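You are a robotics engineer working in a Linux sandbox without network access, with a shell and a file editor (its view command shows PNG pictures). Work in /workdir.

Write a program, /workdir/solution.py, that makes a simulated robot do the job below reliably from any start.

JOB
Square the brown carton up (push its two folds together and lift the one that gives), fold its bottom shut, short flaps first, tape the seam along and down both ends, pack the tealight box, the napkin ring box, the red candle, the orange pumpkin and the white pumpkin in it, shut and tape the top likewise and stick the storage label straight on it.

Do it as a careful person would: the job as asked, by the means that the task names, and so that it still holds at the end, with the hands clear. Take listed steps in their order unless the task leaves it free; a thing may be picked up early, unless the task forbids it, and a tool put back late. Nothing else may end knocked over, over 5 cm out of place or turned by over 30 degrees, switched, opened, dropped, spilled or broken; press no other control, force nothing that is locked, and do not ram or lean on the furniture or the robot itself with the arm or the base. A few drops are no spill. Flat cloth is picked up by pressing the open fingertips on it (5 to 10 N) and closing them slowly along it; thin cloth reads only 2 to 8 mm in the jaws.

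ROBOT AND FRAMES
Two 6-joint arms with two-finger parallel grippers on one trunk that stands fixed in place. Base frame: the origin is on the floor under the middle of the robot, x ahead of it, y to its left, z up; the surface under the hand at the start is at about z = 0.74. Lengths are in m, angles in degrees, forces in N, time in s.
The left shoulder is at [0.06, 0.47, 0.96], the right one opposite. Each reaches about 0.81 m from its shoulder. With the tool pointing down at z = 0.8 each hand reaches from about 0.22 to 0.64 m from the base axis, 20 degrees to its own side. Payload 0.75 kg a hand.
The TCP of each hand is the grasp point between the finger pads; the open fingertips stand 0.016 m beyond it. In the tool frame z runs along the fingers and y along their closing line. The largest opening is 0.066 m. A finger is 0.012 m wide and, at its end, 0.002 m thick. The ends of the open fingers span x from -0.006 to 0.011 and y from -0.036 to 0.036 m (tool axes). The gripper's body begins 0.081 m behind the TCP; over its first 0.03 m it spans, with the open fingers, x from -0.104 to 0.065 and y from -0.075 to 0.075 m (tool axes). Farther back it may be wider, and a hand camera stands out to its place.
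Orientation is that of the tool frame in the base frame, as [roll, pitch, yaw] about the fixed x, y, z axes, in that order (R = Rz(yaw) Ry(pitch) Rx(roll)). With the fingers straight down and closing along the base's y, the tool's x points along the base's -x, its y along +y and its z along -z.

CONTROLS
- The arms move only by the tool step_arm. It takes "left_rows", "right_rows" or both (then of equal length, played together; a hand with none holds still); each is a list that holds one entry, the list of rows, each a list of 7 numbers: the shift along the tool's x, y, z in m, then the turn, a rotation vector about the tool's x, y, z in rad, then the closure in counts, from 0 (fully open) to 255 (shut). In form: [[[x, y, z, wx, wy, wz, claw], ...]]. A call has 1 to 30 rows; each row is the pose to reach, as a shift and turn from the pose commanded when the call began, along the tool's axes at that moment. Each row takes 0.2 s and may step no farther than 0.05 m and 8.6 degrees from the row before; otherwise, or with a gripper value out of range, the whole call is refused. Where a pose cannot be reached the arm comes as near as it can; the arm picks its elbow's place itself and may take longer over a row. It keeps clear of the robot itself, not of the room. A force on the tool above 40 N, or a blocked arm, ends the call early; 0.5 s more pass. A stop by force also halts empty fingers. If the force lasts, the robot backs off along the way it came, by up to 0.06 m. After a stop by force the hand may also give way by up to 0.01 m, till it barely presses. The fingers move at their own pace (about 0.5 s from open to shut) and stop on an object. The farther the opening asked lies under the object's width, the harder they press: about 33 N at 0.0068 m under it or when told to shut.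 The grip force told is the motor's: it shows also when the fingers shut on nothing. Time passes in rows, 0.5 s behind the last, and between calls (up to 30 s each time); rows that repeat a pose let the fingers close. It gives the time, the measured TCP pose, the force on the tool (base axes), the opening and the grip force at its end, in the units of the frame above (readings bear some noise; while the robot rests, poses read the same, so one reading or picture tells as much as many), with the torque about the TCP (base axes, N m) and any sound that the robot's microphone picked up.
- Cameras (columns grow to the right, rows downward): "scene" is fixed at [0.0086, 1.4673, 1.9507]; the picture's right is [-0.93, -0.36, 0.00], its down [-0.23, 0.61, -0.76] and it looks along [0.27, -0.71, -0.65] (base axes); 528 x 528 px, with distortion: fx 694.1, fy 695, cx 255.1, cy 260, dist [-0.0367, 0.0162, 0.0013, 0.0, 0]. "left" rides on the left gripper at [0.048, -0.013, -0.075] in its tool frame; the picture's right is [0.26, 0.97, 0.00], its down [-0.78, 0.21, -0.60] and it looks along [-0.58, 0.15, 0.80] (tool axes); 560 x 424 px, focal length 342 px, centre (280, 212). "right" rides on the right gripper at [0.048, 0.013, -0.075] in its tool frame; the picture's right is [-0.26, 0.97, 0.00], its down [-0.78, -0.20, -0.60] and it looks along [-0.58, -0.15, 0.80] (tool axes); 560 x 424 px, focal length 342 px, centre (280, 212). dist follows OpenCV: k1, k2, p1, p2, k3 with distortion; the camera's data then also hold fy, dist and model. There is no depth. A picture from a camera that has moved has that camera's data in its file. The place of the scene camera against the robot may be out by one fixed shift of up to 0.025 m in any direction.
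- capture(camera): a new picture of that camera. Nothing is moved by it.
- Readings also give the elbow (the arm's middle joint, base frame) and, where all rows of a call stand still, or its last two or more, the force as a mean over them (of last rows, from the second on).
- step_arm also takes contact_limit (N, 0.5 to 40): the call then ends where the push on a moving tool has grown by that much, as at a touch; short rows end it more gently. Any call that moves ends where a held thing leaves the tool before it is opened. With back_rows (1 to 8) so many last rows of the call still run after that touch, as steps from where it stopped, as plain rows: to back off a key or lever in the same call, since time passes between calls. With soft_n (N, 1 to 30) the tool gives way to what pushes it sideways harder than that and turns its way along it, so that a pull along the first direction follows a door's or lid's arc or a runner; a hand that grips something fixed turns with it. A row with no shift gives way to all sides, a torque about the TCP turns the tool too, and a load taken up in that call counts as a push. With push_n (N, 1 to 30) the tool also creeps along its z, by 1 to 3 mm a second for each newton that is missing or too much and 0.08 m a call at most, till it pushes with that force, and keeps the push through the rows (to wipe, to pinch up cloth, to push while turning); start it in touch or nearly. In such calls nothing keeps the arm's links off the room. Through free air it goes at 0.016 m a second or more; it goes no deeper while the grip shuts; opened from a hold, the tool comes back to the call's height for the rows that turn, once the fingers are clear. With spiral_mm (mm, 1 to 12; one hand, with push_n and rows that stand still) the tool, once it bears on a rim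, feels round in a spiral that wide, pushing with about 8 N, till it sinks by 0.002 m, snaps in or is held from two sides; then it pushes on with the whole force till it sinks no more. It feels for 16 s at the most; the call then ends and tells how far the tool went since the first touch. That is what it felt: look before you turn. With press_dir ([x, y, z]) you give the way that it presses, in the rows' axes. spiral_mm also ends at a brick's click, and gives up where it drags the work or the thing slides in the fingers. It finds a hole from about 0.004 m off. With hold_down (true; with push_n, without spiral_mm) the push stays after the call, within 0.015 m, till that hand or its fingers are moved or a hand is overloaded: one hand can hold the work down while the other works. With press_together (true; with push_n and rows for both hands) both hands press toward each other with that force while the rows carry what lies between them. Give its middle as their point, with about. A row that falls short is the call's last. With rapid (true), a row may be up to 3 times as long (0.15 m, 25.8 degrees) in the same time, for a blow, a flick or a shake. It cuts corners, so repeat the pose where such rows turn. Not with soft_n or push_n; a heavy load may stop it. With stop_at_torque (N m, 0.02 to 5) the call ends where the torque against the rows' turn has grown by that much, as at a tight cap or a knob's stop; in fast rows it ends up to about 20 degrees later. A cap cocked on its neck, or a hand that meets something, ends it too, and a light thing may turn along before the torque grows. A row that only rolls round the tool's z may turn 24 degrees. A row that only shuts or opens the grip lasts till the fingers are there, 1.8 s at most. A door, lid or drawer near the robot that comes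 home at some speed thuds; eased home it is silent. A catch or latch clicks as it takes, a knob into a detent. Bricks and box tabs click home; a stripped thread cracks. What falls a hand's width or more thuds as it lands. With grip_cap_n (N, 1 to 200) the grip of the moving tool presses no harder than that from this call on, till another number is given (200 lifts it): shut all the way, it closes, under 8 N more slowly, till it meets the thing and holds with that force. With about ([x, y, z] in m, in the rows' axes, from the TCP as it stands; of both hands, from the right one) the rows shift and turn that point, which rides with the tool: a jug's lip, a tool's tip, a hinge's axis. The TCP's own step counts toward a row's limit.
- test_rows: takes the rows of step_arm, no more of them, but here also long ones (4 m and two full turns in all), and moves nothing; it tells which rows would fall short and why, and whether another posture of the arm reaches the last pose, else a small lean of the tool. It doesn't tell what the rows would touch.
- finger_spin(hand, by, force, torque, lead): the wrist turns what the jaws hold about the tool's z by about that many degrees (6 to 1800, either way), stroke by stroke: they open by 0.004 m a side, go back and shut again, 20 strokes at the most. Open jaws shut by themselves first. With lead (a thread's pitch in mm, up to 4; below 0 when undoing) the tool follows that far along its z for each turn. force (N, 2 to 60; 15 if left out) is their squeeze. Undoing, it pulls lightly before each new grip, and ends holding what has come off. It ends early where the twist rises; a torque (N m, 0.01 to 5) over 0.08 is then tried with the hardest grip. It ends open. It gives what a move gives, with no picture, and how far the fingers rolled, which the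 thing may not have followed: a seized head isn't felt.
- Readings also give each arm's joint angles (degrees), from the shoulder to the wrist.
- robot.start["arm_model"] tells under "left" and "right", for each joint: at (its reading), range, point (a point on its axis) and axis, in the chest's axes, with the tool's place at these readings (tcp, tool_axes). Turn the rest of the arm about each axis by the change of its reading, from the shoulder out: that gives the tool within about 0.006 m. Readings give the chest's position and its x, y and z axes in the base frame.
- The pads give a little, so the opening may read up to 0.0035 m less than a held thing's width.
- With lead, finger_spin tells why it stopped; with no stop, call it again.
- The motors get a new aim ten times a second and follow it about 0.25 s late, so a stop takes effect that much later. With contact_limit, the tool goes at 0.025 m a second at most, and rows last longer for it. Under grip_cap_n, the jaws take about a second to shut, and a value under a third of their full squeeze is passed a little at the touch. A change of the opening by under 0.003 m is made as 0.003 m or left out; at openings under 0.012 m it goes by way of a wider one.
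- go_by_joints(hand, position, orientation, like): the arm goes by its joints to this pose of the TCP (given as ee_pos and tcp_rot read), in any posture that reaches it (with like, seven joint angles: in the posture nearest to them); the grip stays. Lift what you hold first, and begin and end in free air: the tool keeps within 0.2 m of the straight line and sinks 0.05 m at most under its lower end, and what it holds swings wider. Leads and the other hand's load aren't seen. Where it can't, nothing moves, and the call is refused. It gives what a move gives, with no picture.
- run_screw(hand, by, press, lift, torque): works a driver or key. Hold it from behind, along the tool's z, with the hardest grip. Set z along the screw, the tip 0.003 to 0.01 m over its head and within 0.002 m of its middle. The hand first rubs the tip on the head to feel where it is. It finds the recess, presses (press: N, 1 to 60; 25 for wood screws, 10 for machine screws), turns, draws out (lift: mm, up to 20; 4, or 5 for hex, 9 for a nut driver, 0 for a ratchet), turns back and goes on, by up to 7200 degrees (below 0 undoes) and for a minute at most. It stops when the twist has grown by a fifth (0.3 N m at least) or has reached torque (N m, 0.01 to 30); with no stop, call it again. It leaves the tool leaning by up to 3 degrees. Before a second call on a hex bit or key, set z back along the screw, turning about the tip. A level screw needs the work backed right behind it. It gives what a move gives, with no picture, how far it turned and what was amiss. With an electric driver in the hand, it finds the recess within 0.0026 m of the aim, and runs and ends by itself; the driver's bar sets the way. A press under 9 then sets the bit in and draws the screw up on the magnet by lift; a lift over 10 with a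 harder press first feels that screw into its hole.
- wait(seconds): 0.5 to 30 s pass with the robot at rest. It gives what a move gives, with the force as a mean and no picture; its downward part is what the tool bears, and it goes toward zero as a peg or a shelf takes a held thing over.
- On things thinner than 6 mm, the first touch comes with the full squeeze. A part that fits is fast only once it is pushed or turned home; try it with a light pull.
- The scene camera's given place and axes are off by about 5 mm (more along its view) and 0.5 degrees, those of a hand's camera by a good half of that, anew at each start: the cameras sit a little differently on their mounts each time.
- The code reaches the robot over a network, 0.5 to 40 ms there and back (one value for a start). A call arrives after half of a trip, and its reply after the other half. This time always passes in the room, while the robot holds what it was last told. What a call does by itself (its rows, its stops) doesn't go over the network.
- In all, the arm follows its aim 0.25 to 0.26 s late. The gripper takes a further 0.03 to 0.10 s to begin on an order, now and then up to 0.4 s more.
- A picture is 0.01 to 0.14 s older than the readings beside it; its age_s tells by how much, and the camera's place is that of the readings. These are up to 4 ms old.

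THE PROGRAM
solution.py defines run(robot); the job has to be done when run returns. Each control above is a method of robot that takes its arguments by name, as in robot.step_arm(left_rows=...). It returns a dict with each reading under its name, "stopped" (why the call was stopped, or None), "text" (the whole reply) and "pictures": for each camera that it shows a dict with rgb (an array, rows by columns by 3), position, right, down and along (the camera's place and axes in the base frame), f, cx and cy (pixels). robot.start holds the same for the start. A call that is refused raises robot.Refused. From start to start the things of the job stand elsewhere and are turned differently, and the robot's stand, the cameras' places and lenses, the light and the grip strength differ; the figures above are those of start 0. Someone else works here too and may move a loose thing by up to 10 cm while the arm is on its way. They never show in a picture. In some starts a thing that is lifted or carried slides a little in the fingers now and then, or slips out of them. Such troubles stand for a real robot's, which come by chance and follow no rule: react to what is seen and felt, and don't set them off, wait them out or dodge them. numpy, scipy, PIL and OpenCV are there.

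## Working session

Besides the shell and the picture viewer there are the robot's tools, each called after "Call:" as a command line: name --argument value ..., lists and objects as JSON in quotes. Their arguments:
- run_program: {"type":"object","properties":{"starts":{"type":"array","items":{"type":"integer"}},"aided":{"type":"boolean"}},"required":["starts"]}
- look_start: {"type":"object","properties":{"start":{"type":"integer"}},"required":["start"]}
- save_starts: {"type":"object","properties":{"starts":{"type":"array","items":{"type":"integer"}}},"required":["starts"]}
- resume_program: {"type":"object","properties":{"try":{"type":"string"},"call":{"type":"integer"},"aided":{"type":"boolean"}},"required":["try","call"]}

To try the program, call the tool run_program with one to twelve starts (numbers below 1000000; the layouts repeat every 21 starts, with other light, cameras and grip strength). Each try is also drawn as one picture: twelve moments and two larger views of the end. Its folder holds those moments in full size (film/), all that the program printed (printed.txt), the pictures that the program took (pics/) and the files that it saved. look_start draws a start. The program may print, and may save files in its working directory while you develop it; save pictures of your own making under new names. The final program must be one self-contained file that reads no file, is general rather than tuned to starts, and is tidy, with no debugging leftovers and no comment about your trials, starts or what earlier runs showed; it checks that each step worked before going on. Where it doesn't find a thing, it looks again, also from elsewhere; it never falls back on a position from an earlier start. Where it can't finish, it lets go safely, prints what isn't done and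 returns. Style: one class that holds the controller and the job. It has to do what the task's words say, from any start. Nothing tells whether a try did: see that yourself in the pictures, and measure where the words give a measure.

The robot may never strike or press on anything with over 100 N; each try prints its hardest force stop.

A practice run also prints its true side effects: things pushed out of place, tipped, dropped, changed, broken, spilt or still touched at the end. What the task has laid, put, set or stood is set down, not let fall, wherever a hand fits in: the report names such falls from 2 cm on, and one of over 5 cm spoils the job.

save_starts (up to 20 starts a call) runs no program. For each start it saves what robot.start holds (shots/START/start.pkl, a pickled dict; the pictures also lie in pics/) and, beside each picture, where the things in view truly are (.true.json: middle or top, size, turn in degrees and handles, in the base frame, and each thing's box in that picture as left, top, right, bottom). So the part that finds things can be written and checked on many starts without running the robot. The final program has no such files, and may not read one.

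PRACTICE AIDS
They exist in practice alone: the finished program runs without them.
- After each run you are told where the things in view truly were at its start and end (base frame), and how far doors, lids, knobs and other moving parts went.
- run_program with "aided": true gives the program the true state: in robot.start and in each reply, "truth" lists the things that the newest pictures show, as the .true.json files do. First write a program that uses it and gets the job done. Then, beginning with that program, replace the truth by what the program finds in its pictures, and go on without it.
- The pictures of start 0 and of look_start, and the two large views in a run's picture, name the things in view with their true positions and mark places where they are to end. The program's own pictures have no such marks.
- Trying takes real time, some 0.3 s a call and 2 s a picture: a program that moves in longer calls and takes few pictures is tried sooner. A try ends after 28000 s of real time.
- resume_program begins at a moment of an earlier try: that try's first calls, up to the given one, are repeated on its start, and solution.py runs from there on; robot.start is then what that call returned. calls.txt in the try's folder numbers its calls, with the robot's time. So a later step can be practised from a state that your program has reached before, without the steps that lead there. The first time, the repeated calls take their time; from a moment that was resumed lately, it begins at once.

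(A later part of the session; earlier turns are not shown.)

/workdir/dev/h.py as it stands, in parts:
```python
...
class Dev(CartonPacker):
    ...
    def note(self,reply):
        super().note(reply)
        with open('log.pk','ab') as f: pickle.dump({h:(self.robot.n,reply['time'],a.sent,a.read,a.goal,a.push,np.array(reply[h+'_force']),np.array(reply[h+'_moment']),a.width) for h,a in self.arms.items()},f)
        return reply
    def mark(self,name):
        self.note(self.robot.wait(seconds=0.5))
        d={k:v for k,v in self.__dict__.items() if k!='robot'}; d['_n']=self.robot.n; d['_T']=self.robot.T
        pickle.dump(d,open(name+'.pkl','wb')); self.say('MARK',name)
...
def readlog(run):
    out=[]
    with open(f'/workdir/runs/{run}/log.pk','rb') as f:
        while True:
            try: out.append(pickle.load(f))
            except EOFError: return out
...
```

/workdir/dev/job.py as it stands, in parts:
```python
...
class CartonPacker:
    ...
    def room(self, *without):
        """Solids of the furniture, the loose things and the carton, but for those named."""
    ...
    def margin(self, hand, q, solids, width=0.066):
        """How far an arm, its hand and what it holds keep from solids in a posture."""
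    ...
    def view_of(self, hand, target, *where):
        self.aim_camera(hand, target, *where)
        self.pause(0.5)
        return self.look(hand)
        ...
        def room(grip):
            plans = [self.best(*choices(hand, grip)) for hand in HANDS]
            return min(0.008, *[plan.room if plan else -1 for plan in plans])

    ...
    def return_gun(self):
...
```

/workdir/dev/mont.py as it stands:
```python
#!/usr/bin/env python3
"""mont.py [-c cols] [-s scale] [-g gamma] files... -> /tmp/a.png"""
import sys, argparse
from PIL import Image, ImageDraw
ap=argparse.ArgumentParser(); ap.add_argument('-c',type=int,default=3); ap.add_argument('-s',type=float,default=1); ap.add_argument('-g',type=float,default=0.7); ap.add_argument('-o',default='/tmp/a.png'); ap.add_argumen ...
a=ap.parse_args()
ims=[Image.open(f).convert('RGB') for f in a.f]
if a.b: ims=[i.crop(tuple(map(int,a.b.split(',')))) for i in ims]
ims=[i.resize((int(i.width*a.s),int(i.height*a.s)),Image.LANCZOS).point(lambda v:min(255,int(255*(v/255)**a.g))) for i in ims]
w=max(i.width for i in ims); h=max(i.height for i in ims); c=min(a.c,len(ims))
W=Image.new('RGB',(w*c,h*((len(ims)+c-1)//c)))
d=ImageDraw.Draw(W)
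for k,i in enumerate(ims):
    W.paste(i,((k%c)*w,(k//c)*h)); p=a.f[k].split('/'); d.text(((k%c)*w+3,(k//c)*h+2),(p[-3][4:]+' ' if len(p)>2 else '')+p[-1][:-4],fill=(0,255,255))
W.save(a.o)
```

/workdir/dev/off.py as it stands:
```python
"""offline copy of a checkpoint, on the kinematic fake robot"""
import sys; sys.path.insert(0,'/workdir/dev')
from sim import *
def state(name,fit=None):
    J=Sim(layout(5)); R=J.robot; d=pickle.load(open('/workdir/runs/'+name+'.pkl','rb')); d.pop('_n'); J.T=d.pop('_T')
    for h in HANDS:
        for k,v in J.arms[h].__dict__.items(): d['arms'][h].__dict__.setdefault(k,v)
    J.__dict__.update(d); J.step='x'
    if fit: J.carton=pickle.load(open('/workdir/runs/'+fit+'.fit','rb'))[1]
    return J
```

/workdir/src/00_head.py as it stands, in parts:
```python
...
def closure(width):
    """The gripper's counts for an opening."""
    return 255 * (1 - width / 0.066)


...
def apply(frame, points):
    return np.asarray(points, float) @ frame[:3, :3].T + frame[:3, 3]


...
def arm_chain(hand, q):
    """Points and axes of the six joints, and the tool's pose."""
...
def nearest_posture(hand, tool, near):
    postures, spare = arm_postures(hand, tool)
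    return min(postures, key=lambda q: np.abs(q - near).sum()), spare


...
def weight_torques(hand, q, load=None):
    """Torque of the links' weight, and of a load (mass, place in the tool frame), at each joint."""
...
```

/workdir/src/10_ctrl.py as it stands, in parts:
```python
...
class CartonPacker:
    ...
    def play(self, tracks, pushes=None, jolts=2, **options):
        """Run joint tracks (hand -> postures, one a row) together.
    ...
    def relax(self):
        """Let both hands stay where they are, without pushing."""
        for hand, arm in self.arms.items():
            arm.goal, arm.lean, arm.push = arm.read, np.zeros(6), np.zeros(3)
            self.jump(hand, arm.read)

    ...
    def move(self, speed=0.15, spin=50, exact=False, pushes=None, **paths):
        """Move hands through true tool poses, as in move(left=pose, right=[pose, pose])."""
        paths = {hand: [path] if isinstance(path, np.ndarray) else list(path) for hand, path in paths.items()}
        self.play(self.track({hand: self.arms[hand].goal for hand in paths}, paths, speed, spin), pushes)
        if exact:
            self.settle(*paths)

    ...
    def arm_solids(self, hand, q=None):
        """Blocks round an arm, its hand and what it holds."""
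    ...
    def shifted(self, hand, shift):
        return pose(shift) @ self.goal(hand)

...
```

Call:
resume_program --try "054_start13" --call 174 --aided true

```text
start 13: the program crashed; ended at 469 s after 154 calls; force stops 1, the hardest at 40 N; side effects: decor carton back bottom is still touched; tape gun is still touched; picture: runs/057_start13/film.png
truly, at the start (base frame, m): brown carton middle [0.391, 0.14, 0.742], turned -94.0 degrees; tealight box middle [0.391, 0.502, 0.758], turned -53.0 degrees; brown carton inside top [0.342, 0.143, 0.828], turned -94.0 degrees; napkin ring box middle [0.628, 0.128, 0.76], turned 115.0 degrees; red candle middle [0.603, 0.229, 0.761], turned -4.0 degrees; orange pumpkin middle [0.509, 0.358, 0.762], turned 2.0 degrees; white pumpkin middle [0.293, 0.501, 0.762], turned -118.0 degrees; storage label middle [0.649, -0.373, 0.815], turned -125.0 degrees; brown carton back wall middle [0.379, -0.03, 0.752], turned to 178.0 degrees (shut 90.0, open 0.0); brown carton back bottom flap middle [0.281, -0.023, 0.752], turned to 0.0 degrees (shut 90.0, open 0.0); brown carton back top flap middle [0.478, -0.037, 0.752], turned to 0.0 degrees (shut 90.0, open 0.0); brown carton front bottom flap middle [0.293, 0.147, 0.742], turned to 0.0 degrees (shut 90.0, open 0.0); brown carton left wall middle [0.394, 0.175, 0.749], turned to 2.0 degrees (shut 90.0, open 0.0); brown carton left bottom flap middle [0.299, 0.181, 0.749], turned to 0.0 degrees (shut 90.0, open 0.0); brown carton front top flap middle [0.49, 0.133, 0.742], turned to 0.0 degrees (shut 90.0, open 0.0); brown carton left top flap middle [0.488, 0.168, 0.749], turned to 0.0 degrees (shut 90.0, open 0.0)
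truly, at the end (base frame, m): brown carton middle [0.301, -0.068, 0.881], turned -59.0 degrees; tealight box middle [0.391, 0.502, 0.758], turned -53.0 degrees; napkin ring box middle [0.628, 0.128, 0.76], turned 115.0 degrees; red candle middle [0.603, 0.229, 0.761], turned -4.0 degrees; orange pumpkin middle [0.509, 0.358, 0.762], turned 2.0 degrees; white pumpkin middle [0.293, 0.501, 0.762], turned -118.0 degrees; storage label middle [0.649, -0.373, 0.815], turned -125.0 degrees; brown carton back bottom flap middle [0.416, -0.007, 0.937], turned to 90.3 degrees (shut 90.0, open 0.0); red tape gun middle [0.254, 0.175, 0.959], turned -63.0 degrees; brown carton left bottom flap middle [0.336, 0.041, 0.933], turned to 90.0 degrees (shut 90.0, open 0.0); brown carton back wall middle [0.453, 0.016, 0.881], turned to 92.2 degrees (shut 90.0, open 0.0); brown carton left wall middle [0.315, 0.079, 0.881], turned to 87.8 degrees (shut 90.0, open 0.0); brown carton front bottom flap middle [0.338, -0.046, 0.937], turned to 90.2 degrees (shut 90.0, open 0.0); brown carton right bottom flap middle [0.419, -0.093, 0.933], turned to 90.0 degrees (shut 90.0, open 0.0); brown carton back top flap middle [0.453, 0.015, 0.783], turned to 0.3 degrees (shut 90.0, open 0.0); brown carton left top flap middle [0.315, 0.079, 0.787], turned to -0.0 degrees (shut 90.0, open 0.0)
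truly, parts that move: brown carton back wall turns from 90 (shut) to 0 (open) degrees: 178 at the start, 92.2 to 178 on the way, 92.2 at the end; brown carton back bottom flap turns from 90 (shut) to 0 (open) degrees: 0 at the start, 0 to 90.3 on the way, 90.3 at the end; brown carton back top flap turns from 90 (shut) to 0 (open) degrees: 0 at the start, 0 to 0.5 on the way, 0.3 at the end; brown carton front bottom flap turns from 90 (shut) to 0 (open) degrees: 0 at the start, 0 to 90.3 on the way, 90.2 at the end; brown carton left wall turns from 90 (shut) to 0 (open) degrees: 2 at the start, 2 to 87.8 on the way, 87.8 at the end; brown carton left bottom flap turns from 90 (shut) to 0 (open) degrees: 0 at the start, 0 to 90 on the way, 90 at the end; brown carton front top flap turns from 90 (shut) to 0 (open) degrees: 0 at the start, 0 to 1.9 on the way, 1.9 at the end; brown carton left top flap turns from 90 (shut) to 0 (open) degrees: 0 at the start, 0 to 0 on the way, -0 at the end
 68] true [ -7 116  68] sw [1 0] C [-2  2 -2] w21.8 rip
[268 414s] 7 [  0 116  68] true [ -1 115  68] sw [1 0] C [-2  2 -2] w21.8 
[274 421s] 5 [  3 129  66] true [  0 128  64] sw [ 0 -1] C [-2  2 -2] w21.8 
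[284 431s] 4.8 [  3 126  31] true [ -2 134  14] sw [-1 -6] C [-2  2 -2] w23.0 riprip
[293 438s] 4.8 [  3 126  25] true [ -1 134   7] sw [ 0 -6] C [-2  1 -2] w23.0 
[301 445s] 4.8 [  4 124  18] true [  0 133   0] sw [-1 -7] C [-2  1 -2] w23.2 
[302 446s] 5.6 [  4 122  17] true [  0 132  -3] sw [-1 -7] C [-2  1 -2] w23.2 
[303 447s] 6.4 [  4 122  17] true [ -1 131  -3] sw [-1 -7] C [-2  1 -2] w23.2 
[312 454s] 4.8 [  5 122   7] true [  1 131 -12] sw [-1 -7] C [-2  1 -2] w23.2 
[313 456s] 5.6 [  5 121   7] true [  2 132 -13] sw [ 0 -8] C [-2  1 -2] w23.2 
[314 457s] 6.4 [  5 121   7] true [  2 134 -15] sw [ 0 -8] C [-2  1 -2] w23.2 
[322 463s] 4.8 [  5 121  -3] true [  2 132 -24] sw [-1 -8] C [-2  1 -2] w23.2 
[323 464s] 5.6 [  5 121  -3] true [  1 132 -22] sw [-1 -7] C [-2  1 -2] w23.2 
[324 465s] 6.4 [  5 121  -3] true [  1 132 -22] sw [-1 -7] C [-2  1 -2] w23.2 
[324 465s] laid [1 0 1 0 1 0 1 1 1 0 1 1 1 1 1 1 1 0 1 1 0 0 0 0]
[326] !! step_arm stopped in row 5 (right hand): the force on the tool passed its limit at 40 N (the readings are from after the stop); the commanded pose is now the measured one []
Traceback (most recent call last):
  File "solution.py", line 6, in run
    exec(s if '.' in s else 'J.'+s+('' if '(' in s else '()'))
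    ~~~~^^^^^^^^^^^^^^^^^^^^^^^^^^^^^^^^^^^^^^^^^^^^^^^^^^^^^^
  File "<string>", line 1, in <module>
  File "/workdir/dev/job.py", line 1509, in tape_seam
    self.move(0.08, right=plan.path[-3:])
    ~~~~~~~~~^^^^^^^^^^^^^^^^^^^^^^^^^^^^
  File "/workdir/dev/job.py", line 546, in move
    self.play(self.track({hand: self.arms[hand].goal for hand in paths}, paths, speed, spin), pushes)
    ~~~~~~~~~^^^^^^^^^^^^^^^^^^^^^^^^^^^^^^^^^^^^^^^^^^^^^^^^^^^^^^^^^^^^^^^^^^^^^^^^^^^^^^^^^^^^^^^^
  File "/workdir/dev/job.py", line 499, in play
    raise Unfinished(f"a move fell short: {reply['stopped'] or 'out of reach'}")
job.Unfinished: a move fell short: stopped in row 5 (right hand): the force on the tool passed its limit at 40 N (the readings are from after the stop); the commanded pose is now the measured one
```

```bash
cd /workdir && sed -n 7,40p runs/057_start13/printed.txt | cut -c1-170; python3 - <<'E'
import sys; sys.path.insert(0,'dev')
from h import *
L=readlog('057_start13')
for e in L:
    n,t,sent,read,goal,push,F,M,w=e['right']
    if n>=268 and (n<288 or n>322): print(n,round(t,1),F.round(1),np.degrees(read).round(),((arm_chain('right',read)[2]-arm_chain('right',goal)[2])[:3,3]*1e3).round(),round(w*1e3,1))
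E
```

```text
[188 324s] plan right roll (-40, 60) 50
[189 329s] plan left bear (0, 0.06, 90, 40) 50
[193 336s] hold bbf=90.3 fbf=90.3 lbf=90.0 rbf=90.0 rw=87.7 C(301 -67 883 y-60 t90) |l e1,0,2 F-4.6,6.9,19 w65.2 |r e0,1,-1 F-11.2,-9.0,11 w21.8
[200 342s] learn [  -2 -130   29] true [  -4 -138   21] sw [1 1] C [-2  0  0] w21.8 
[206 350s] 4.8 [   0 -134    9] true [  -2 -135    4] sw [0 1] C [-2  1 -2] w21.8 rip
[214 356s] 4.8 [  -2 -134   20] true [  -3 -137   13] sw [1 2] C [-2  1 -2] w21.8 
[220 362s] 4.8 [  -1 -133   30] true [  -3 -136   23] sw [1 2] C [-2  1 -2] w21.8 rip
[226 367s] 4.8 [  -1 -132   42] true [  -2 -136   34] sw [1 3] C [-2  1 -2] w22.0 
[231 371s] 4.8 [   0 -132   51] true [   0 -137   41] sw [1 3] C [-2  1 -2] w22.0 rip
[239 379s] 5 [   0 -128   65] true [  -3 -133   59] sw [0 2] C [-2  2 -2] w21.8 rip
[243 384s] learn [   1 -113   73] true [   0 -118   67] sw [1 1] C [-2  2 -2] w21.8 rip
[244 385s] 0.0 [  -5 -114   69] true [  -4 -115   68] sw [1 0] C [-2  2 -2] w21.8 
[245 386s] 1.0 [ -5 -90  69] true [ -5 -95  67] sw [1 0] C [-2  2 -2] w21.8 rip
[246 388s] 1.0 [ -5 -72  69] true [ -5 -74  68] sw [1 0] C [-2  2 -2] w21.8 rip
[247 389s] 1.0 [ -4 -53  69] true [ -3 -57  67] sw [1 0] C [-2  2 -2] w21.8 rip
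[248 390s] 1.0 [ -4 -36  69] true [ -4 -39  67] sw [1 0] C [-2  2 -2] w21.8 
[249 392s] 1.0 [ -4 -19  69] true [ -5 -21  68] sw [1 0] C [-2  2 -2] w21.8 rip
[250 393s] 1.0 [-4 -1 69] true [-5 -5 67] sw [1 1] C [-2  2 -2] w21.8 rip
[250 393s] plan left bear (0.06, 0.05, 45, 50) 17
[254 399s] hold bbf=90.3 fbf=90.3 lbf=90.0 lw=87.7 rbf=90.0 C(300 -66 881 y-60 t90) |l e1,-1,1 F1.6,-2.1,15 w30.1 |r e-4,5,-2 F2.3,2.4,0 w21.8
[255 400s] 0.0 [-1 12 69] true [-3  9 67] sw [1 0] C [-2  2 -2] w21.8 rip
[256 402s] 1.0 [-4 36 68] true [-7 32 67] sw [0 1] C [-2  2 -2] w21.8 rip
[257 403s] 1.0 [-4 53 68] true [-5 51 68] sw [1 0] C [-2  2 -2] w21.8 rip
[258 404s] 1.0 [-5 68 68] true [-6 67 68] sw [1 0] C [-2  2 -2] w21.8 rip
[259 405s] 1.0 [-4 85 68] true [-6 83 68] sw [1 0] C [-2  2 -2] w21.8 rip
[260 407s] 1.0 [ -4 103  68] true [-4 99 67] sw [1 0] C [-2  2 -2] w21.8 
[261 408s] 1.0 [ -5 119  68] true [ -7 116  68] sw [1 0] C [-2  2 -2] w21.8 rip
[268 414s] 7 [  0 116  68] true [ -1 115  68] sw [1 0] C [-2  2 -2] w21.8 
[274 421s] 5 [  3 129  66] true [  0 128  64] sw [ 0 -1] C [-2  2 -2] w21.8 
[284 431s] 4.8 [  3 126  31] true [ -2 134  14] sw [-1 -6] C [-2  2 -2] w23.0 riprip
[293 438s] 4.8 [  3 126  25] true [ -1 134   7] sw [ 0 -6] C [-2  1 -2] w23.0 
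[301 445s] 4.8 [  4 124  18] true [  0 133   0] sw [-1 -7] C [-2  1 -2] w23.2 
[302 446s] 5.6 [  4 122  17] true [  0 132  -3] sw [-1 -7] C [-2  1 -2] w23.2 
[303 447s] 6.4 [  4 122  17] true [ -1 131  -3] sw [-1 -7] C [-2  1 -2] w23.2 
268 413.9 [-0.3  0.7  7.4] [ 78.  14.  96.  71. -50. -64.] [-1.  2. -2.] 21.8
269 414.7 [ 0.6  3.8 -8.3] [ 78.  14.  95.  72. -50. -65.] [ 1.  1. -3.] 21.8
270 415.4 [ 1.4  4.6 -6.6] [ 78.  14.  95.  72. -50. -65.] [ 1.  0. -1.] 21.8
271 418.4 [ 0.3 -7.7 -5. ] [  88.   32.   69.   82.  -57. -107.] [-3. -2.  2.] 21.8
272 419.1 [-0.5 -8.9 -4.1] [  88.   32.   68.   82.  -57. -108.] [-1.  0.  1.] 21.8
273 420.0 [-0.4  9.4 -3.4] [  87.   32.   69.   82.  -57. -107.] [ 4.  0. -1.] 21.8
274 421.1 [-2.1 13.  -1.6] [  87.   32.   70.   82.  -57. -106.] [ 6. -2.  0.] 21.8
275 421.8 [ 0.  -8.3 -4.1] [  87.   32.   68.   82.  -57. -108.] [ 1. -0.  1.] 21.8
276 422.6 [-0.6 -8.7 -4.8] [  88.   33.   68.   82.  -57. -108.] [-2.  2. -1.] 21.8
277 423.3 [-0.5  0.2 -7.2] [  88.   32.   68.   83.  -57. -108.] [-0.  1. -2.] 21.8
278 424.0 [-0.2 10.7 -5.4] [  88.   32.   68.   83.  -57. -108.] [-0.  0. -1.] 21.8
279 426.9 [  0.1 -12.3  -3.3] [  92.   54.   42.   87.  -62. -144.] [ 1. -1.  1.] 21.8
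280 427.6 [  0.  -10.8  -3.9] [  92.   55.   41.   87.  -62. -144.] [ 1.  1. -1.] 21.8
281 428.3 [-0.4 -3.3 -3.1] [  92.   55.   41.   87.  -62. -144.] [-0. -0.  2.] 21.8
282 429.1 [-0.8 15.3 -5.8] [  92.   55.   41.   86.  -62. -144.] [-0. -0. -2.] 21.8
283 430.0 [-2.6 25.4 -9.3] [  92.   55.   45.   86.  -62. -141.] [ -2.   2. -21.] 21.8
284 431.1 [ -1.5  16.7 -10.7] [  91.   55.   45.   85.  -62. -141.] [ 12.  -3. -20.] 23.0
285 431.8 [ -0.1 -10.8  -4.8] [  92.   55.   41.   86.  -62. -144.] [-0. -1. -1.] 22.9
286 432.5 [-0.4 10.4 -5.8] [  92.   55.   41.   86.  -62. -143.] [-2.  1. -3.] 22.9
287 433.2 [-0.8 13.5 -7.2] [  92.   55.   41.   87.  -62. -144.] [-0.  1. -3.] 22.9
323 464.3 [ -2.4  27.5 -10. ] [  91.   57.   48.   82.  -63. -135.] [ 15.  -5. -15.] 23.2
324 465.4 [ -2.4  26.6 -11.4] [  91.   57.   48.   82.  -63. -135.] [ 15.  -5. -15.] 23.2
325 466.6 [ -1.   19.3 -10.4] [  92.   57.   48.   82.  -62. -135.] [  0.   0. -16.] 23.4
326 467.9 [-0.1 -7.  -3. ] [  92.   57.   49.   84.  -61. -125.] [-160.  268. -201.] 23.4
327 468.6 [ 0.2 -9.3 -3.2] [  92.   57.   49.   84.  -61. -125.] [-162.  269. -201.] 23.4
328 469.4 [ 0.1  0.7 -5.5] [  92.   57.   49.   84.  -61. -125.] [ 0.  0. -0.] 23.4
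```

View /workdir/runs/057_start13/film.png

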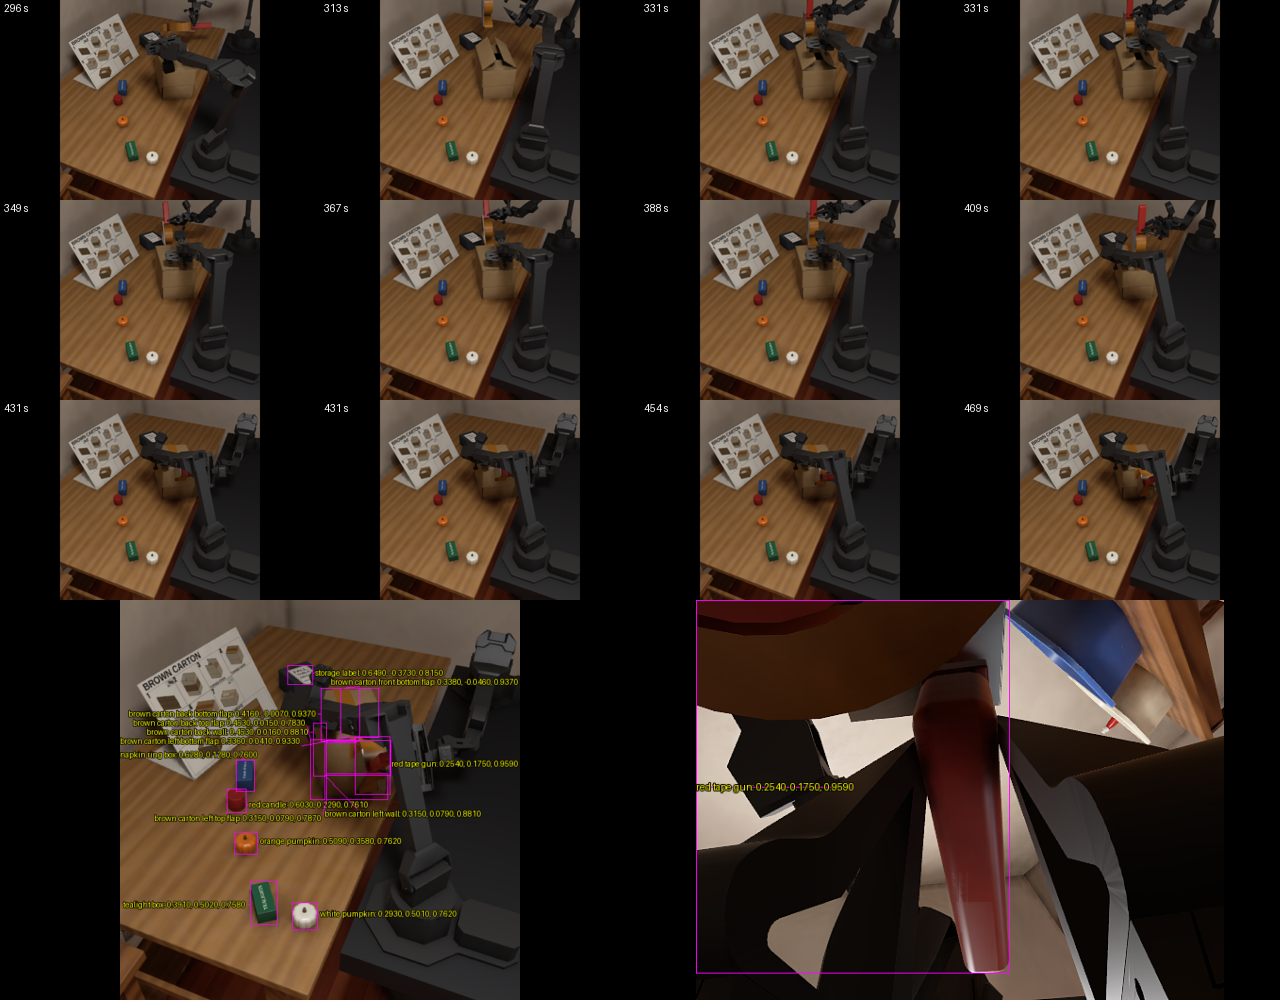

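```bash
cd /workdir && python3 - <<'E'
import sys; sys.path.insert(0,'dev')
from off import *
J=state('054_start13/fetch_gun')
L=readlog('057_start13')
for e in L:
    n=e['right'][0]
    if n in (279,280,281,282,283,284,285,287,323,325,326):
        for h in HANDS: J.arms[h].read=e[h][3]; J.arms[h].width=e[h][8]
        q=nearest_posture('right',e['right'][2],e['right'][3])[0]
        print(n,'margin',round(J.margin('right',e['right'][3],J.arm_solids('left'),.022)*1e3),'room',round(J.margin('right',e['right'][3],J.room(),.022)*1e3),'LF',e['left'][6].round(1),'asked-goal',np.degrees(q-e['right'][4]).round(1),'read-goal',np.degrees(e['right'][3]-e['right'][4]).round(1))
print(weight_torques('right',e['right'][3],J.arms['right'].load))
E
ls runs/057_start13/film; python3 dev/mont.py -c 2 -s 1.3 $(ls runs/057_start13/film/* | tail -3 | head -2)
```

```text
279 margin 33 room -1 LF [ 3.1 -1.6 16.2] asked-goal [ 0.1 -0.7 -1.6 -0.6 -0.2 -1.7] read-goal [-0.1 -0.5  0.5  0.3  0.2  0.2]
280 margin 33 room 0 LF [ 1.5 -1.  16.2] asked-goal [ 0.2 -0.3 -2.  -0.9 -0.4 -1.9] read-goal [-0.1  0.1 -0.   0.1  0.3  0.1]
281 margin 34 room 0 LF [ 1.5 -0.7 16.4] asked-goal [ 0.3 -0.9 -2.  -1.  -0.6 -2. ] read-goal [ 0.1  0.2 -0.7  0.1 -0.4 -0.5]
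282 margin 34 room -1 LF [ 3.2 -1.4 16.2] asked-goal [ 0.2 -2.8 -1.  -1.1 -0.1 -1.4] read-goal [ 0.1  0.2 -0.  -0.1 -0.2 -0. ]
283 margin 32 room -2 LF [ 2.1 -1.  15.6] asked-goal [-1.3 -2.7 -0.9 -1.2 -0.8 -2.7] read-goal [ 0.2  1.6  0.3  0.1 -0.2  1.4]
284 margin 28 room -2 LF [ 1.7 -1.5 15.8] asked-goal [-3.1 -2.7 -0.8 -1.2 -1.8 -4.4] read-goal [-0.9  1.6  0.4 -0.2 -0.8  1.5]
285 margin 35 room -2 LF [ 2.  -1.6 16.4] asked-goal [ 0.3 -0.4 -1.8 -0.9 -0.5 -1.8] read-goal [ 0.1  0.2 -0.1 -0.2 -0.7 -0.3]
287 margin 34 room 1 LF [ 2.9 -1.  17.4] asked-goal [-0.  -3.  -1.8 -0.7 -0.  -1.9] read-goal [-0.   0.3 -0.1  0.1  0.2  0.1]
323 margin 26 room -1 LF [ 2.3 -1.5 14.6] asked-goal [-3.4 -3.2 -0.  -1.3 -1.7 -4.4] read-goal [-1.2  1.   0.7 -0.3 -0.8  0.6]
325 margin 31 room -1 LF [ 1.5 -1.6 16.1] asked-goal [ 0.  -3.3 -0.2 -1.3 -0.  -1.1] read-goal [-0.   1.1  0.6 -0.3 -0.1  0.2]
326 margin 43 room 1 LF [-4.   1.3  0.8] asked-goal [ 0.  -2.1 -0.3 -1.  -0.1 -0.7] read-goal [ 27.2  59.4 -59.   18.  -24.7 -61.9]
[ 0.     11.5628  4.9604  1.2526  0.4144  0.1591]
00_296s.png
01_313s.png
02_331s.png
03_331s.png
04_349s.png
05_367s.png
06_388s.png
07_409s.png
08_431s.png
09_431s.png
10_454s.png
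11_469s.png
```

```bash
cd /workdir && cat > solution.py <<'E'
import sys; sys.path.insert(0,'/workdir/dev')
from h import *
def run(robot):
    J=Dev(robot,'054_start13/fetch_gun'); J.note(robot.start); J.arms['left'].claw=closure(.03); J.relax()
    a=J.arms['right']; J.carton.upper[:]=90
    def go(d,n=3):
        try: J.play({'right':list(np.linspace(a.goal,a.goal+np.radians(d),n+1)[1:])})
        except Unfinished as e: print('stop')
        print(np.degrees(a.read).round(1),'lag',np.degrees(a.asked-a.read).round(1)[:3],'err',np.degrees(a.read-a.goal).round(1)[:3],a.force,J.heard)
    go([0,0,0,0,0,15])
    for k in range(4): go([0,-1,0,0,0,0])
    for k in range(2): go([0,-3,0,0,0,0])
    go([0,-4,-8,0,0,0],6)
    go([0,5,-15,0,0,0],8)
    go([0,-3,3,0,0,0],6)
    go([0,-8,10,0,0,20],4)
    go([0,-15,20,0,0,20],8)
    J.move(.06,left=J.shifted('left',.05*Z))
    J.return_gun(); J.mark('taped')
    J.view_of('right',apply(J.carton.frame,[0,-.12,.04]),0,35,.25); J.view_of('left',apply(J.carton.frame,[0,.1,.04]),0,35,.25)
E
```

```text
(no output)
```

Call:
resume_program --try "057_start13" --call 328 --aided true

```text
start 13: the program ran to its end; ended at 530 s after 30 calls; force stops 0; side effects: none; picture: runs/058_start13/film.png
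truly, at the start (base frame, m): brown carton middle [0.391, 0.14, 0.742], turned -94.0 degrees; tealight box middle [0.391, 0.502, 0.758], turned -53.0 degrees; brown carton inside top [0.342, 0.143, 0.828], turned -94.0 degrees; napkin ring box middle [0.628, 0.128, 0.76], turned 115.0 degrees; red candle middle [0.603, 0.229, 0.761], turned -4.0 degrees; orange pumpkin middle [0.509, 0.358, 0.762], turned 2.0 degrees; white pumpkin middle [0.293, 0.501, 0.762], turned -118.0 degrees; storage label middle [0.649, -0.373, 0.815], turned -125.0 degrees; brown carton back wall middle [0.379, -0.03, 0.752], turned to 178.0 degrees (shut 90.0, open 0.0); brown carton back bottom flap middle [0.281, -0.023, 0.752], turned to 0.0 degrees (shut 90.0, open 0.0); brown carton back top flap middle [0.478, -0.037, 0.752], turned to 0.0 degrees (shut 90.0, open 0.0); brown carton front bottom flap middle [0.293, 0.147, 0.742], turned to 0.0 degrees (shut 90.0, open 0.0); brown carton left wall middle [0.394, 0.175, 0.749], turned to 2.0 degrees (shut 90.0, open 0.0); brown carton left bottom flap middle [0.299, 0.181, 0.749], turned to 0.0 degrees (shut 90.0, open 0.0); brown carton front top flap middle [0.49, 0.133, 0.742], turned to 0.0 degrees (shut 90.0, open 0.0); brown carton left top flap middle [0.488, 0.168, 0.749], turned to 0.0 degrees (shut 90.0, open 0.0)
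truly, at the end (base frame, m): brown carton middle [0.323, -0.032, 0.881], turned -68.0 degrees; tealight box middle [0.391, 0.502, 0.758], turned -53.0 degrees; brown carton inside top [0.404, 0.0, 0.931], turned -68.0 degrees; napkin ring box middle [0.628, 0.128, 0.76], turned 115.0 degrees; red candle middle [0.603, 0.229, 0.761], turned -4.0 degrees; orange pumpkin middle [0.509, 0.358, 0.762], turned 2.0 degrees; white pumpkin middle [0.293, 0.501, 0.762], turned -118.0 degrees; storage label middle [0.649, -0.373, 0.815], turned -125.0 degrees; brown carton left bottom flap middle [0.374, 0.07, 0.934], turned to 88.9 degrees (shut 90.0, open 0.0); brown carton left wall middle [0.36, 0.11, 0.881], turned to 87.7 degrees (shut 90.0, open 0.0); brown carton right bottom flap middle [0.435, -0.075, 0.934], turned to 88.9 degrees (shut 90.0, open 0.0); brown carton right wall middle [0.45, -0.116, 0.881], turned to 87.7 degrees (shut 90.0, open 0.0); brown carton front bottom flap middle [0.355, -0.019, 0.963], turned to 53.2 degrees (shut 90.0, open 0.0); brown carton left top flap middle [0.36, 0.11, 0.787], turned to 0.0 degrees (shut 90.0, open 0.0); brown carton back bottom flap middle [0.455, 0.013, 0.963], turned to 53.3 degrees (shut 90.0, open 0.0); brown carton right top flap middle [0.449, -0.115, 0.787], turned to 1.4 degrees (shut 90.0, open 0.0)
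truly, parts that move: brown carton back wall turns from 90 (shut) to 0 (open) degrees: 178 at the start, 92.1 to 178 on the way, 92.3 at the end; brown carton back bottom flap turns from 90 (shut) to 0 (open) degrees: 0 at the start, 0 to 90.3 on the way, 53.3 at the end; brown carton back top flap turns from 90 (shut) to 0 (open) degrees: 0 at the start, 0 to 0 on the way, 0 at the end; brown carton front bottom flap turns from 90 (shut) to 0 (open) degrees: 0 at the start, 0 to 90.3 on the way, 53.2 at the end; brown carton left wall turns from 90 (shut) to 0 (open) degrees: 2 at the start, 2 to 87.9 on the way, 87.7 at the end; brown carton left bottom flap turns from 90 (shut) to 0 (open) degrees: 0 at the start, 0 to 90 on the way, 88.9 at the end; brown carton front top flap turns from 90 (shut) to 0 (open) degrees: 0 at the start, 0 to 1.5 on the way, 0.8 at the end; brown carton left top flap turns from 90 (shut) to 0 (open) degrees: 0 at the start, 0 to 0 on the way, 0 at the end
resumed 174 297.4 476.2
[  92.    55.    48.9   82.9  -60.9 -111.9] lag [ 0.  -1.8 -0.4] err [ 0.   0.1 -0.5] [-0.6  2.3 -1.8] 
[  92.    53.6   48.9   83.   -60.9 -111.7] lag [ 0.  -2.5 -0.4] err [ 0.  -0.4 -0.5] [-0.2  8.8 -2.7] 
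[  92.    52.9   48.7   83.   -61.  -111.9] lag [-0.  -2.8 -0.2] err [ 0.  -0.1 -0.7] [ 0.   4.4 -3.7] 
[  92.    51.8   48.6   83.1  -60.9 -111.9] lag [-0.  -2.7 -0.1] err [ 0.  -0.2 -0.8] [-0.7  6.1 -2.8] 
[  92.1   50.7   48.8   83.   -60.9 -111.5] lag [-0.  -2.6 -0.2] err [ 0.1 -0.3 -0.6] [ 0.3 11.8 -1.9] 
[  92.1   47.5   48.9   82.7  -61.  -111.2] lag [-0.  -2.4 -0.4] err [ 0.1 -0.5 -0.5] [ 0.5  9.5 -1.4] 
[  92.1   44.6   48.8   82.7  -61.  -111.3] lag [-0.  -2.5 -0.3] err [ 0.1 -0.4 -0.6] [-1.4  8.9 -1. ] 
[  92.1   40.4   41.4   82.6  -60.9 -111. ] lag [-0.1 -2.1 -1.3] err [ 0.1 -0.6 -0. ] [-0.6  4.4 -1.5] 
[  92.1   45.6   26.6   82.6  -60.8 -110.8] lag [-0.1 -0.1 -1.4] err [ 0.1 -0.4  0.2] [ 0.  -9.4 -1.8] 
[  92.1   42.4   29.1   83.   -60.9 -111.4] lag [-0.1 -2.2 -0.1] err [ 0.1 -0.6 -0.3] [-0.4 12.5  3.2] 
[ 92.1  34.4  39.7  82.6 -60.8 -90.3] lag [-0.  -2.  -0.7] err [ 0.  -0.6  0.3] [-1.5 12.4  3. ] 
[ 92.1  19.7  58.9  82.8 -60.9 -70.9] lag [-0.1 -2.   0.1] err [ 0.1 -0.2 -0.5] [-0.5  9.7  1.9] 
[189 497s] plan right lay (25, 0) 14
[198 522s] MARK taped
```

View /workdir/runs/058_start13/film.png

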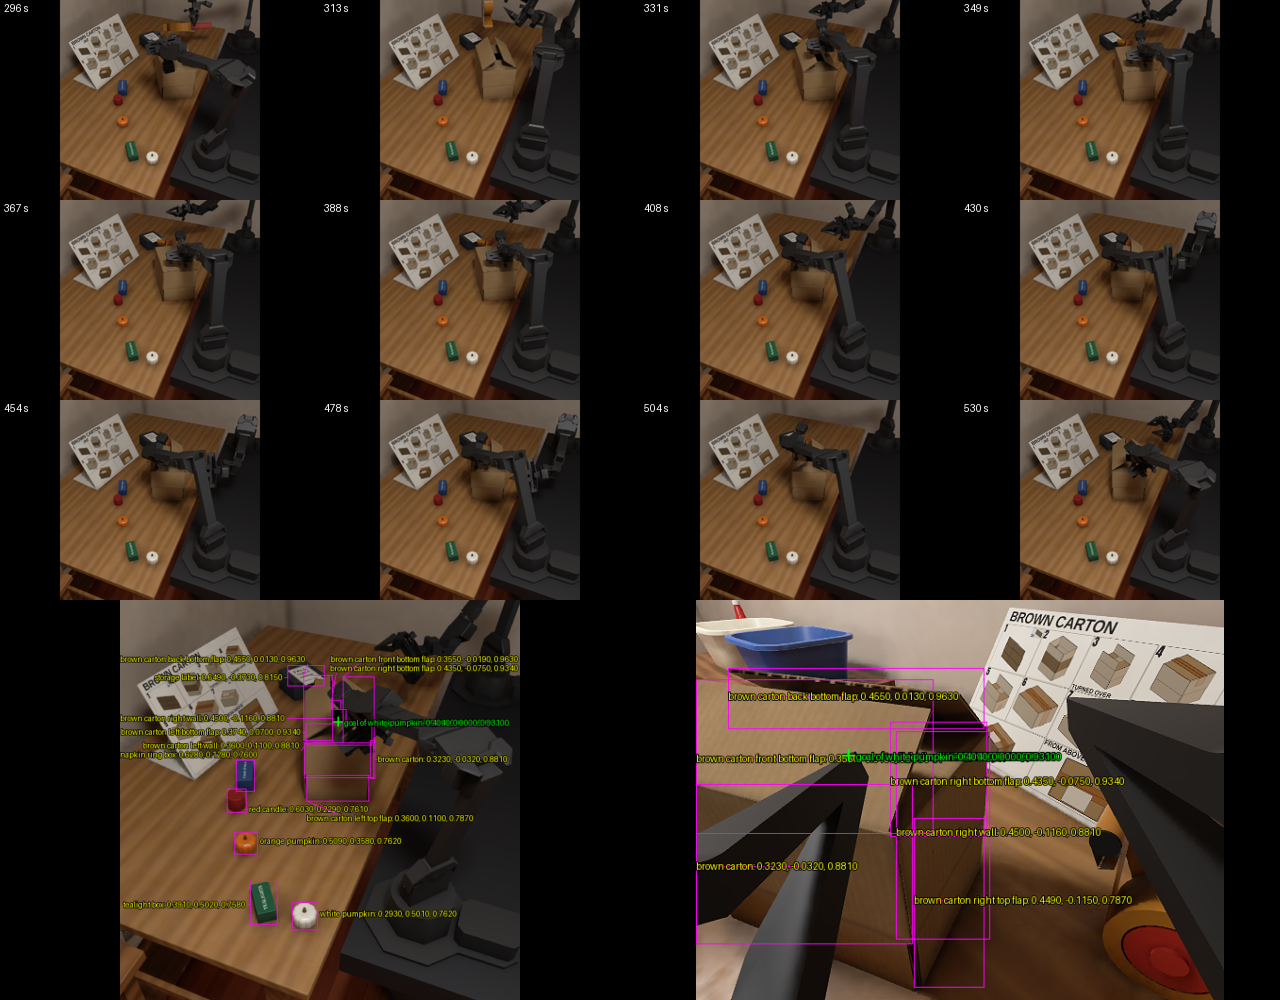

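```bash
cd /workdir && ls runs/058_start13/v runs/058_start13/film; python3 dev/mont.py -c 2 -s 1.2 runs/058_start13/v/*.jpg
```

```text
runs/058_start13/film:
00_296s.png
01_313s.png
02_331s.png
03_349s.png
04_367s.png
05_388s.png
06_408s.png
07_430s.png
08_454s.png
09_478s.png
10_504s.png
11_530s.png

runs/058_start13/v:
0201_right.jpg
0201_right.pkl
0204_left.jpg
0204_left.pkl
```

View /tmp/a.png

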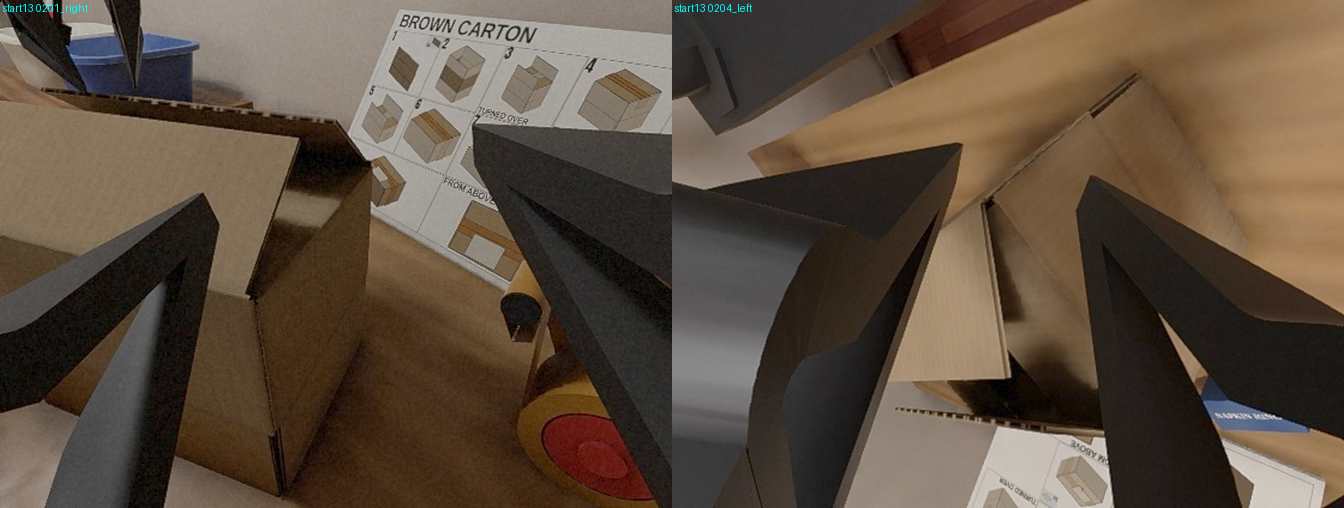

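```bash
cd /workdir && for r in 054 055 056 057 058; do echo $r $(sed -n '1p;39p;82p;96p;124p;162,176p' runs/${r}_start13/calls.txt | awk '{printf "%s:%s ",$1,$2}'); done; head -3 runs/058_start13/calls.txt; cat runs/054_start13/printed.txt | head -12 | cut -c1-200; python3 dev/mont.py -c 2 -s 1.3 runs/057_start13/film/00* runs/058_start13/film/00*
```

```text
054 1:1.1 39:64.0 82:125.6 96:153.3 124:209.2 162:278.2 163:281.0 164:282.0 165:282.0 166:285.7 167:285.7 168:287.6 169:288.3 170:289.1 171:289.8 172:291.9 173:296.4 174:297.4 175:304.2 176:306.7
055 1:1.1 39:64.0 82:125.6 96:153.3 124:209.2 162:278.2 163:281.0 164:282.0 165:282.0 166:285.7 167:285.7 168:287.6 169:288.3 170:289.1 171:289.8 172:291.9 173:296.4 174:297.4 175:304.1 176:306.6
056 1:1.1 39:64.0 82:125.6 96:153.3 124:209.2 162:278.2 163:281.0 164:282.0 165:282.0 166:285.7 167:285.7 168:287.6 169:288.3 170:289.1 171:289.8 172:291.9 173:296.4 174:297.4 175:304.1 176:306.6
057 1:1.1 39:64.0 82:125.6 96:153.3 124:209.2 162:278.2 163:281.0 164:282.0 165:282.0 166:285.7 167:285.7 168:287.6 169:288.3 170:289.1 171:289.8 172:291.9 173:296.4 174:297.4 175:304.1 176:306.7
058 1:1.1 39:64.0 82:125.6 96:153.3 124:209.2 162:278.2 163:281.0 164:282.0 165:282.0 166:285.7 167:285.7 168:287.6 169:288.3 170:289.1 171:289.8 172:291.9 173:296.4 174:297.4 175:304.1 176:306.7
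1 1.1 s go_by_joints
2 3.2 s go_by_joints
3 3.9 s step_arm
resumed 162 278.2 278.2
[165 282s] see tape gun m1.51 q0.75 [-8. -2.  5.] y0
[165 282s] plan right take (55, 0) 21
[167 286s] see tape gun m0.00 q0.66 [-7. -2.  4.] y0
[172 292s] grasp tape gun 0.0218 33.9
[172 292s] plan right lift (25, 0) 14
[173 296s]  [  -8 -357   51] true [  -6 -350   44] sw [1 1] C [-1 -2  0] w21.8 
[174 297s] MARK fetch_gun
[174 297s] plan right show (-0.17,) 50
[182 314s] gun fit q0.42 [ -6.   0. -10.] [ 2.4  0.2 -0.3]
[182 314s]  [  13 -166  153] true [  12 -172  145] sw [1 1] C [-1 -2  0] w21.8 
[188 324s] carton q0.53 err [1. 3. 2.] y0.2 skew -2.7 [53. 88. 55. 88.]
```

View /tmp/a.png

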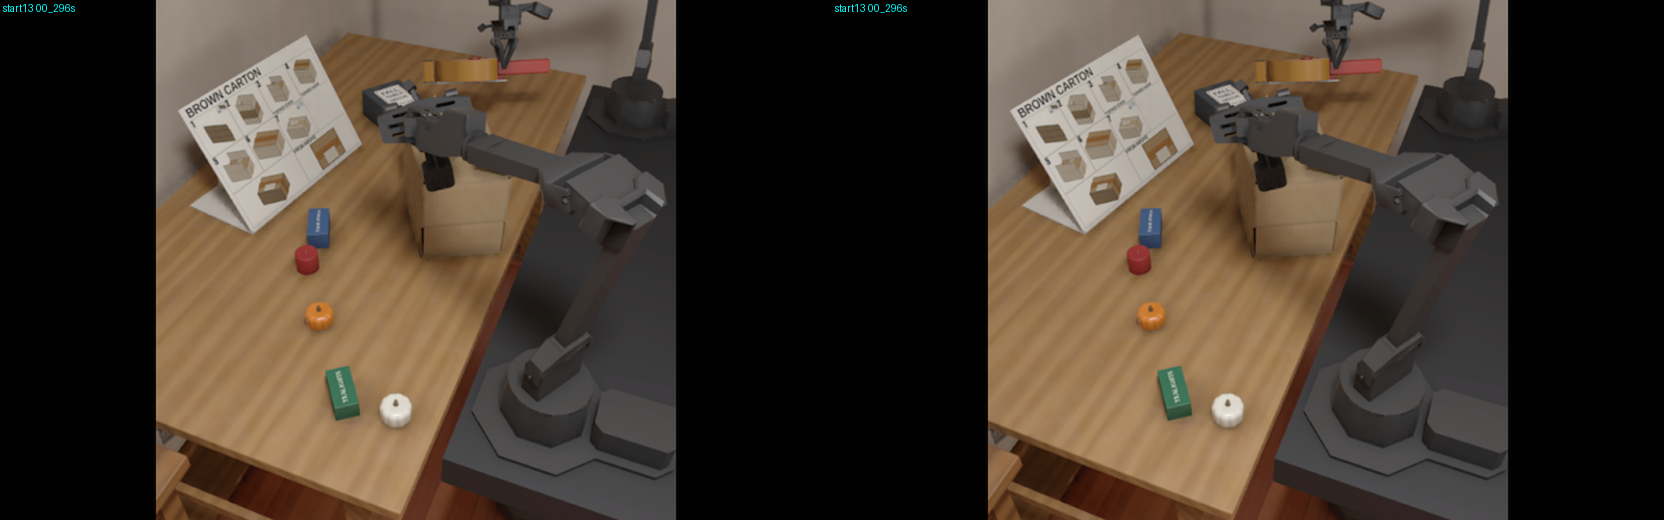

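```bash
cd /workdir && paste <(awk '{print $1,$2}' runs/057_start13/calls.txt) <(awk '{print $2,$4}' runs/058_start13/calls.txt) | awk 'NR>172 && NR<329 {d=$3-$2; if (d-l>0.15||l-d>0.15) print; l=d}'; python3 dev/mont.py -c 2 -s 1.3 runs/057_start13/film/01* runs/058_start13/film/01*; ls runs/058_start13 runs/058_start13/pics | head -40
```

```text
189 328.7	328.3 step_arm
195 337.4	337.3 step_arm
252 396.2	396.5 step_arm
279 426.9	427.2 step_arm
296 440.5	441.1 step_arm
305 448.5	449.8 step_arm
320 461.2	462.5 step_arm
326 467.9	473.6 step_arm
328 469.4	476.2 go_by_joints
runs/058_start13:
calls.txt
film
film.png
log.pk
pics
printed.txt
solution.py
taped.pkl
v

runs/058_start13/pics:
405_right.json
405_right.png
408_left.json
408_left.png
```

View /tmp/a.png

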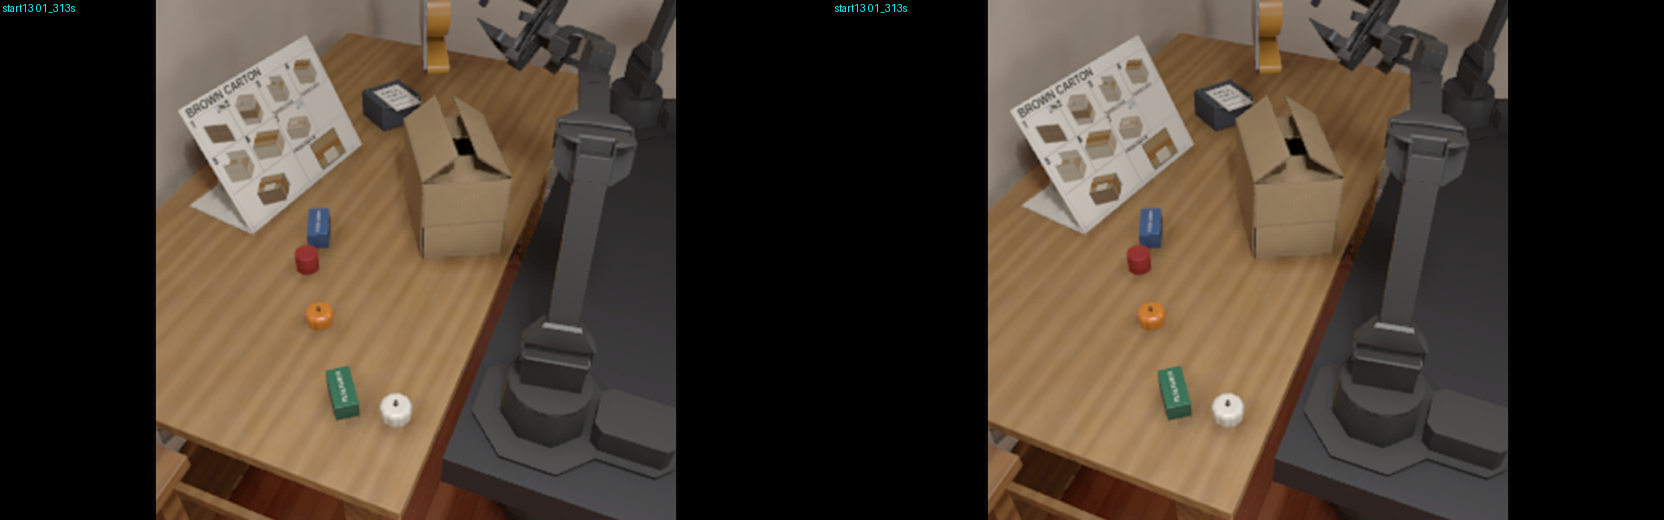

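```bash
cd /workdir && python3 dev/mont.py -c 3 -s 1.0 runs/057_start13/film/{04,07,10}* runs/058_start13/film/{03,06,08}*; sed -n '186,193p' runs/057_start13/calls.txt;  sed -n '186,193p' runs/058_start13/calls.txt; head -8 runs/057_start13/printed.txt | cut -c1-150
```

```text
186 323.5 s step_arm
187 324.5 s wait
188 324.5 s capture
189 328.7 s step_arm
190 331.2 s step_arm
191 332.0 s step_arm
192 334.9 s step_arm
193 336.0 s step_arm
186 323.5 s step_arm
187 324.5 s wait
188 324.5 s capture
189 328.3 s step_arm
190 330.9 s step_arm
191 331.6 s step_arm
192 334.6 s step_arm
193 335.7 s step_arm
resumed 174 297.4 297.4
[174 297s] plan right show (-0.17,) 50
[182 314s] gun fit q0.41 [ -5.  -1. -10.] [ 1.2  0.4 -0.4]
[182 314s]  [  12 -166  153] true [   8 -172  145] sw [0 1] C [-1 -2  0] w21.8 
[188 324s] carton q0.53 err [1. 3. 2.] y0.0 skew -2.5 [53. 88. 54. 88.]
[188 324s]  bbf=52.1 fbf=53.3 lbf=88.9 rbf=88.9 rw=87.7 C(302 -69 881 y-60 t90)
[188 324s] plan right roll (-40, 60) 50
[189 329s] plan left bear (0, 0.06, 90, 40) 50
```

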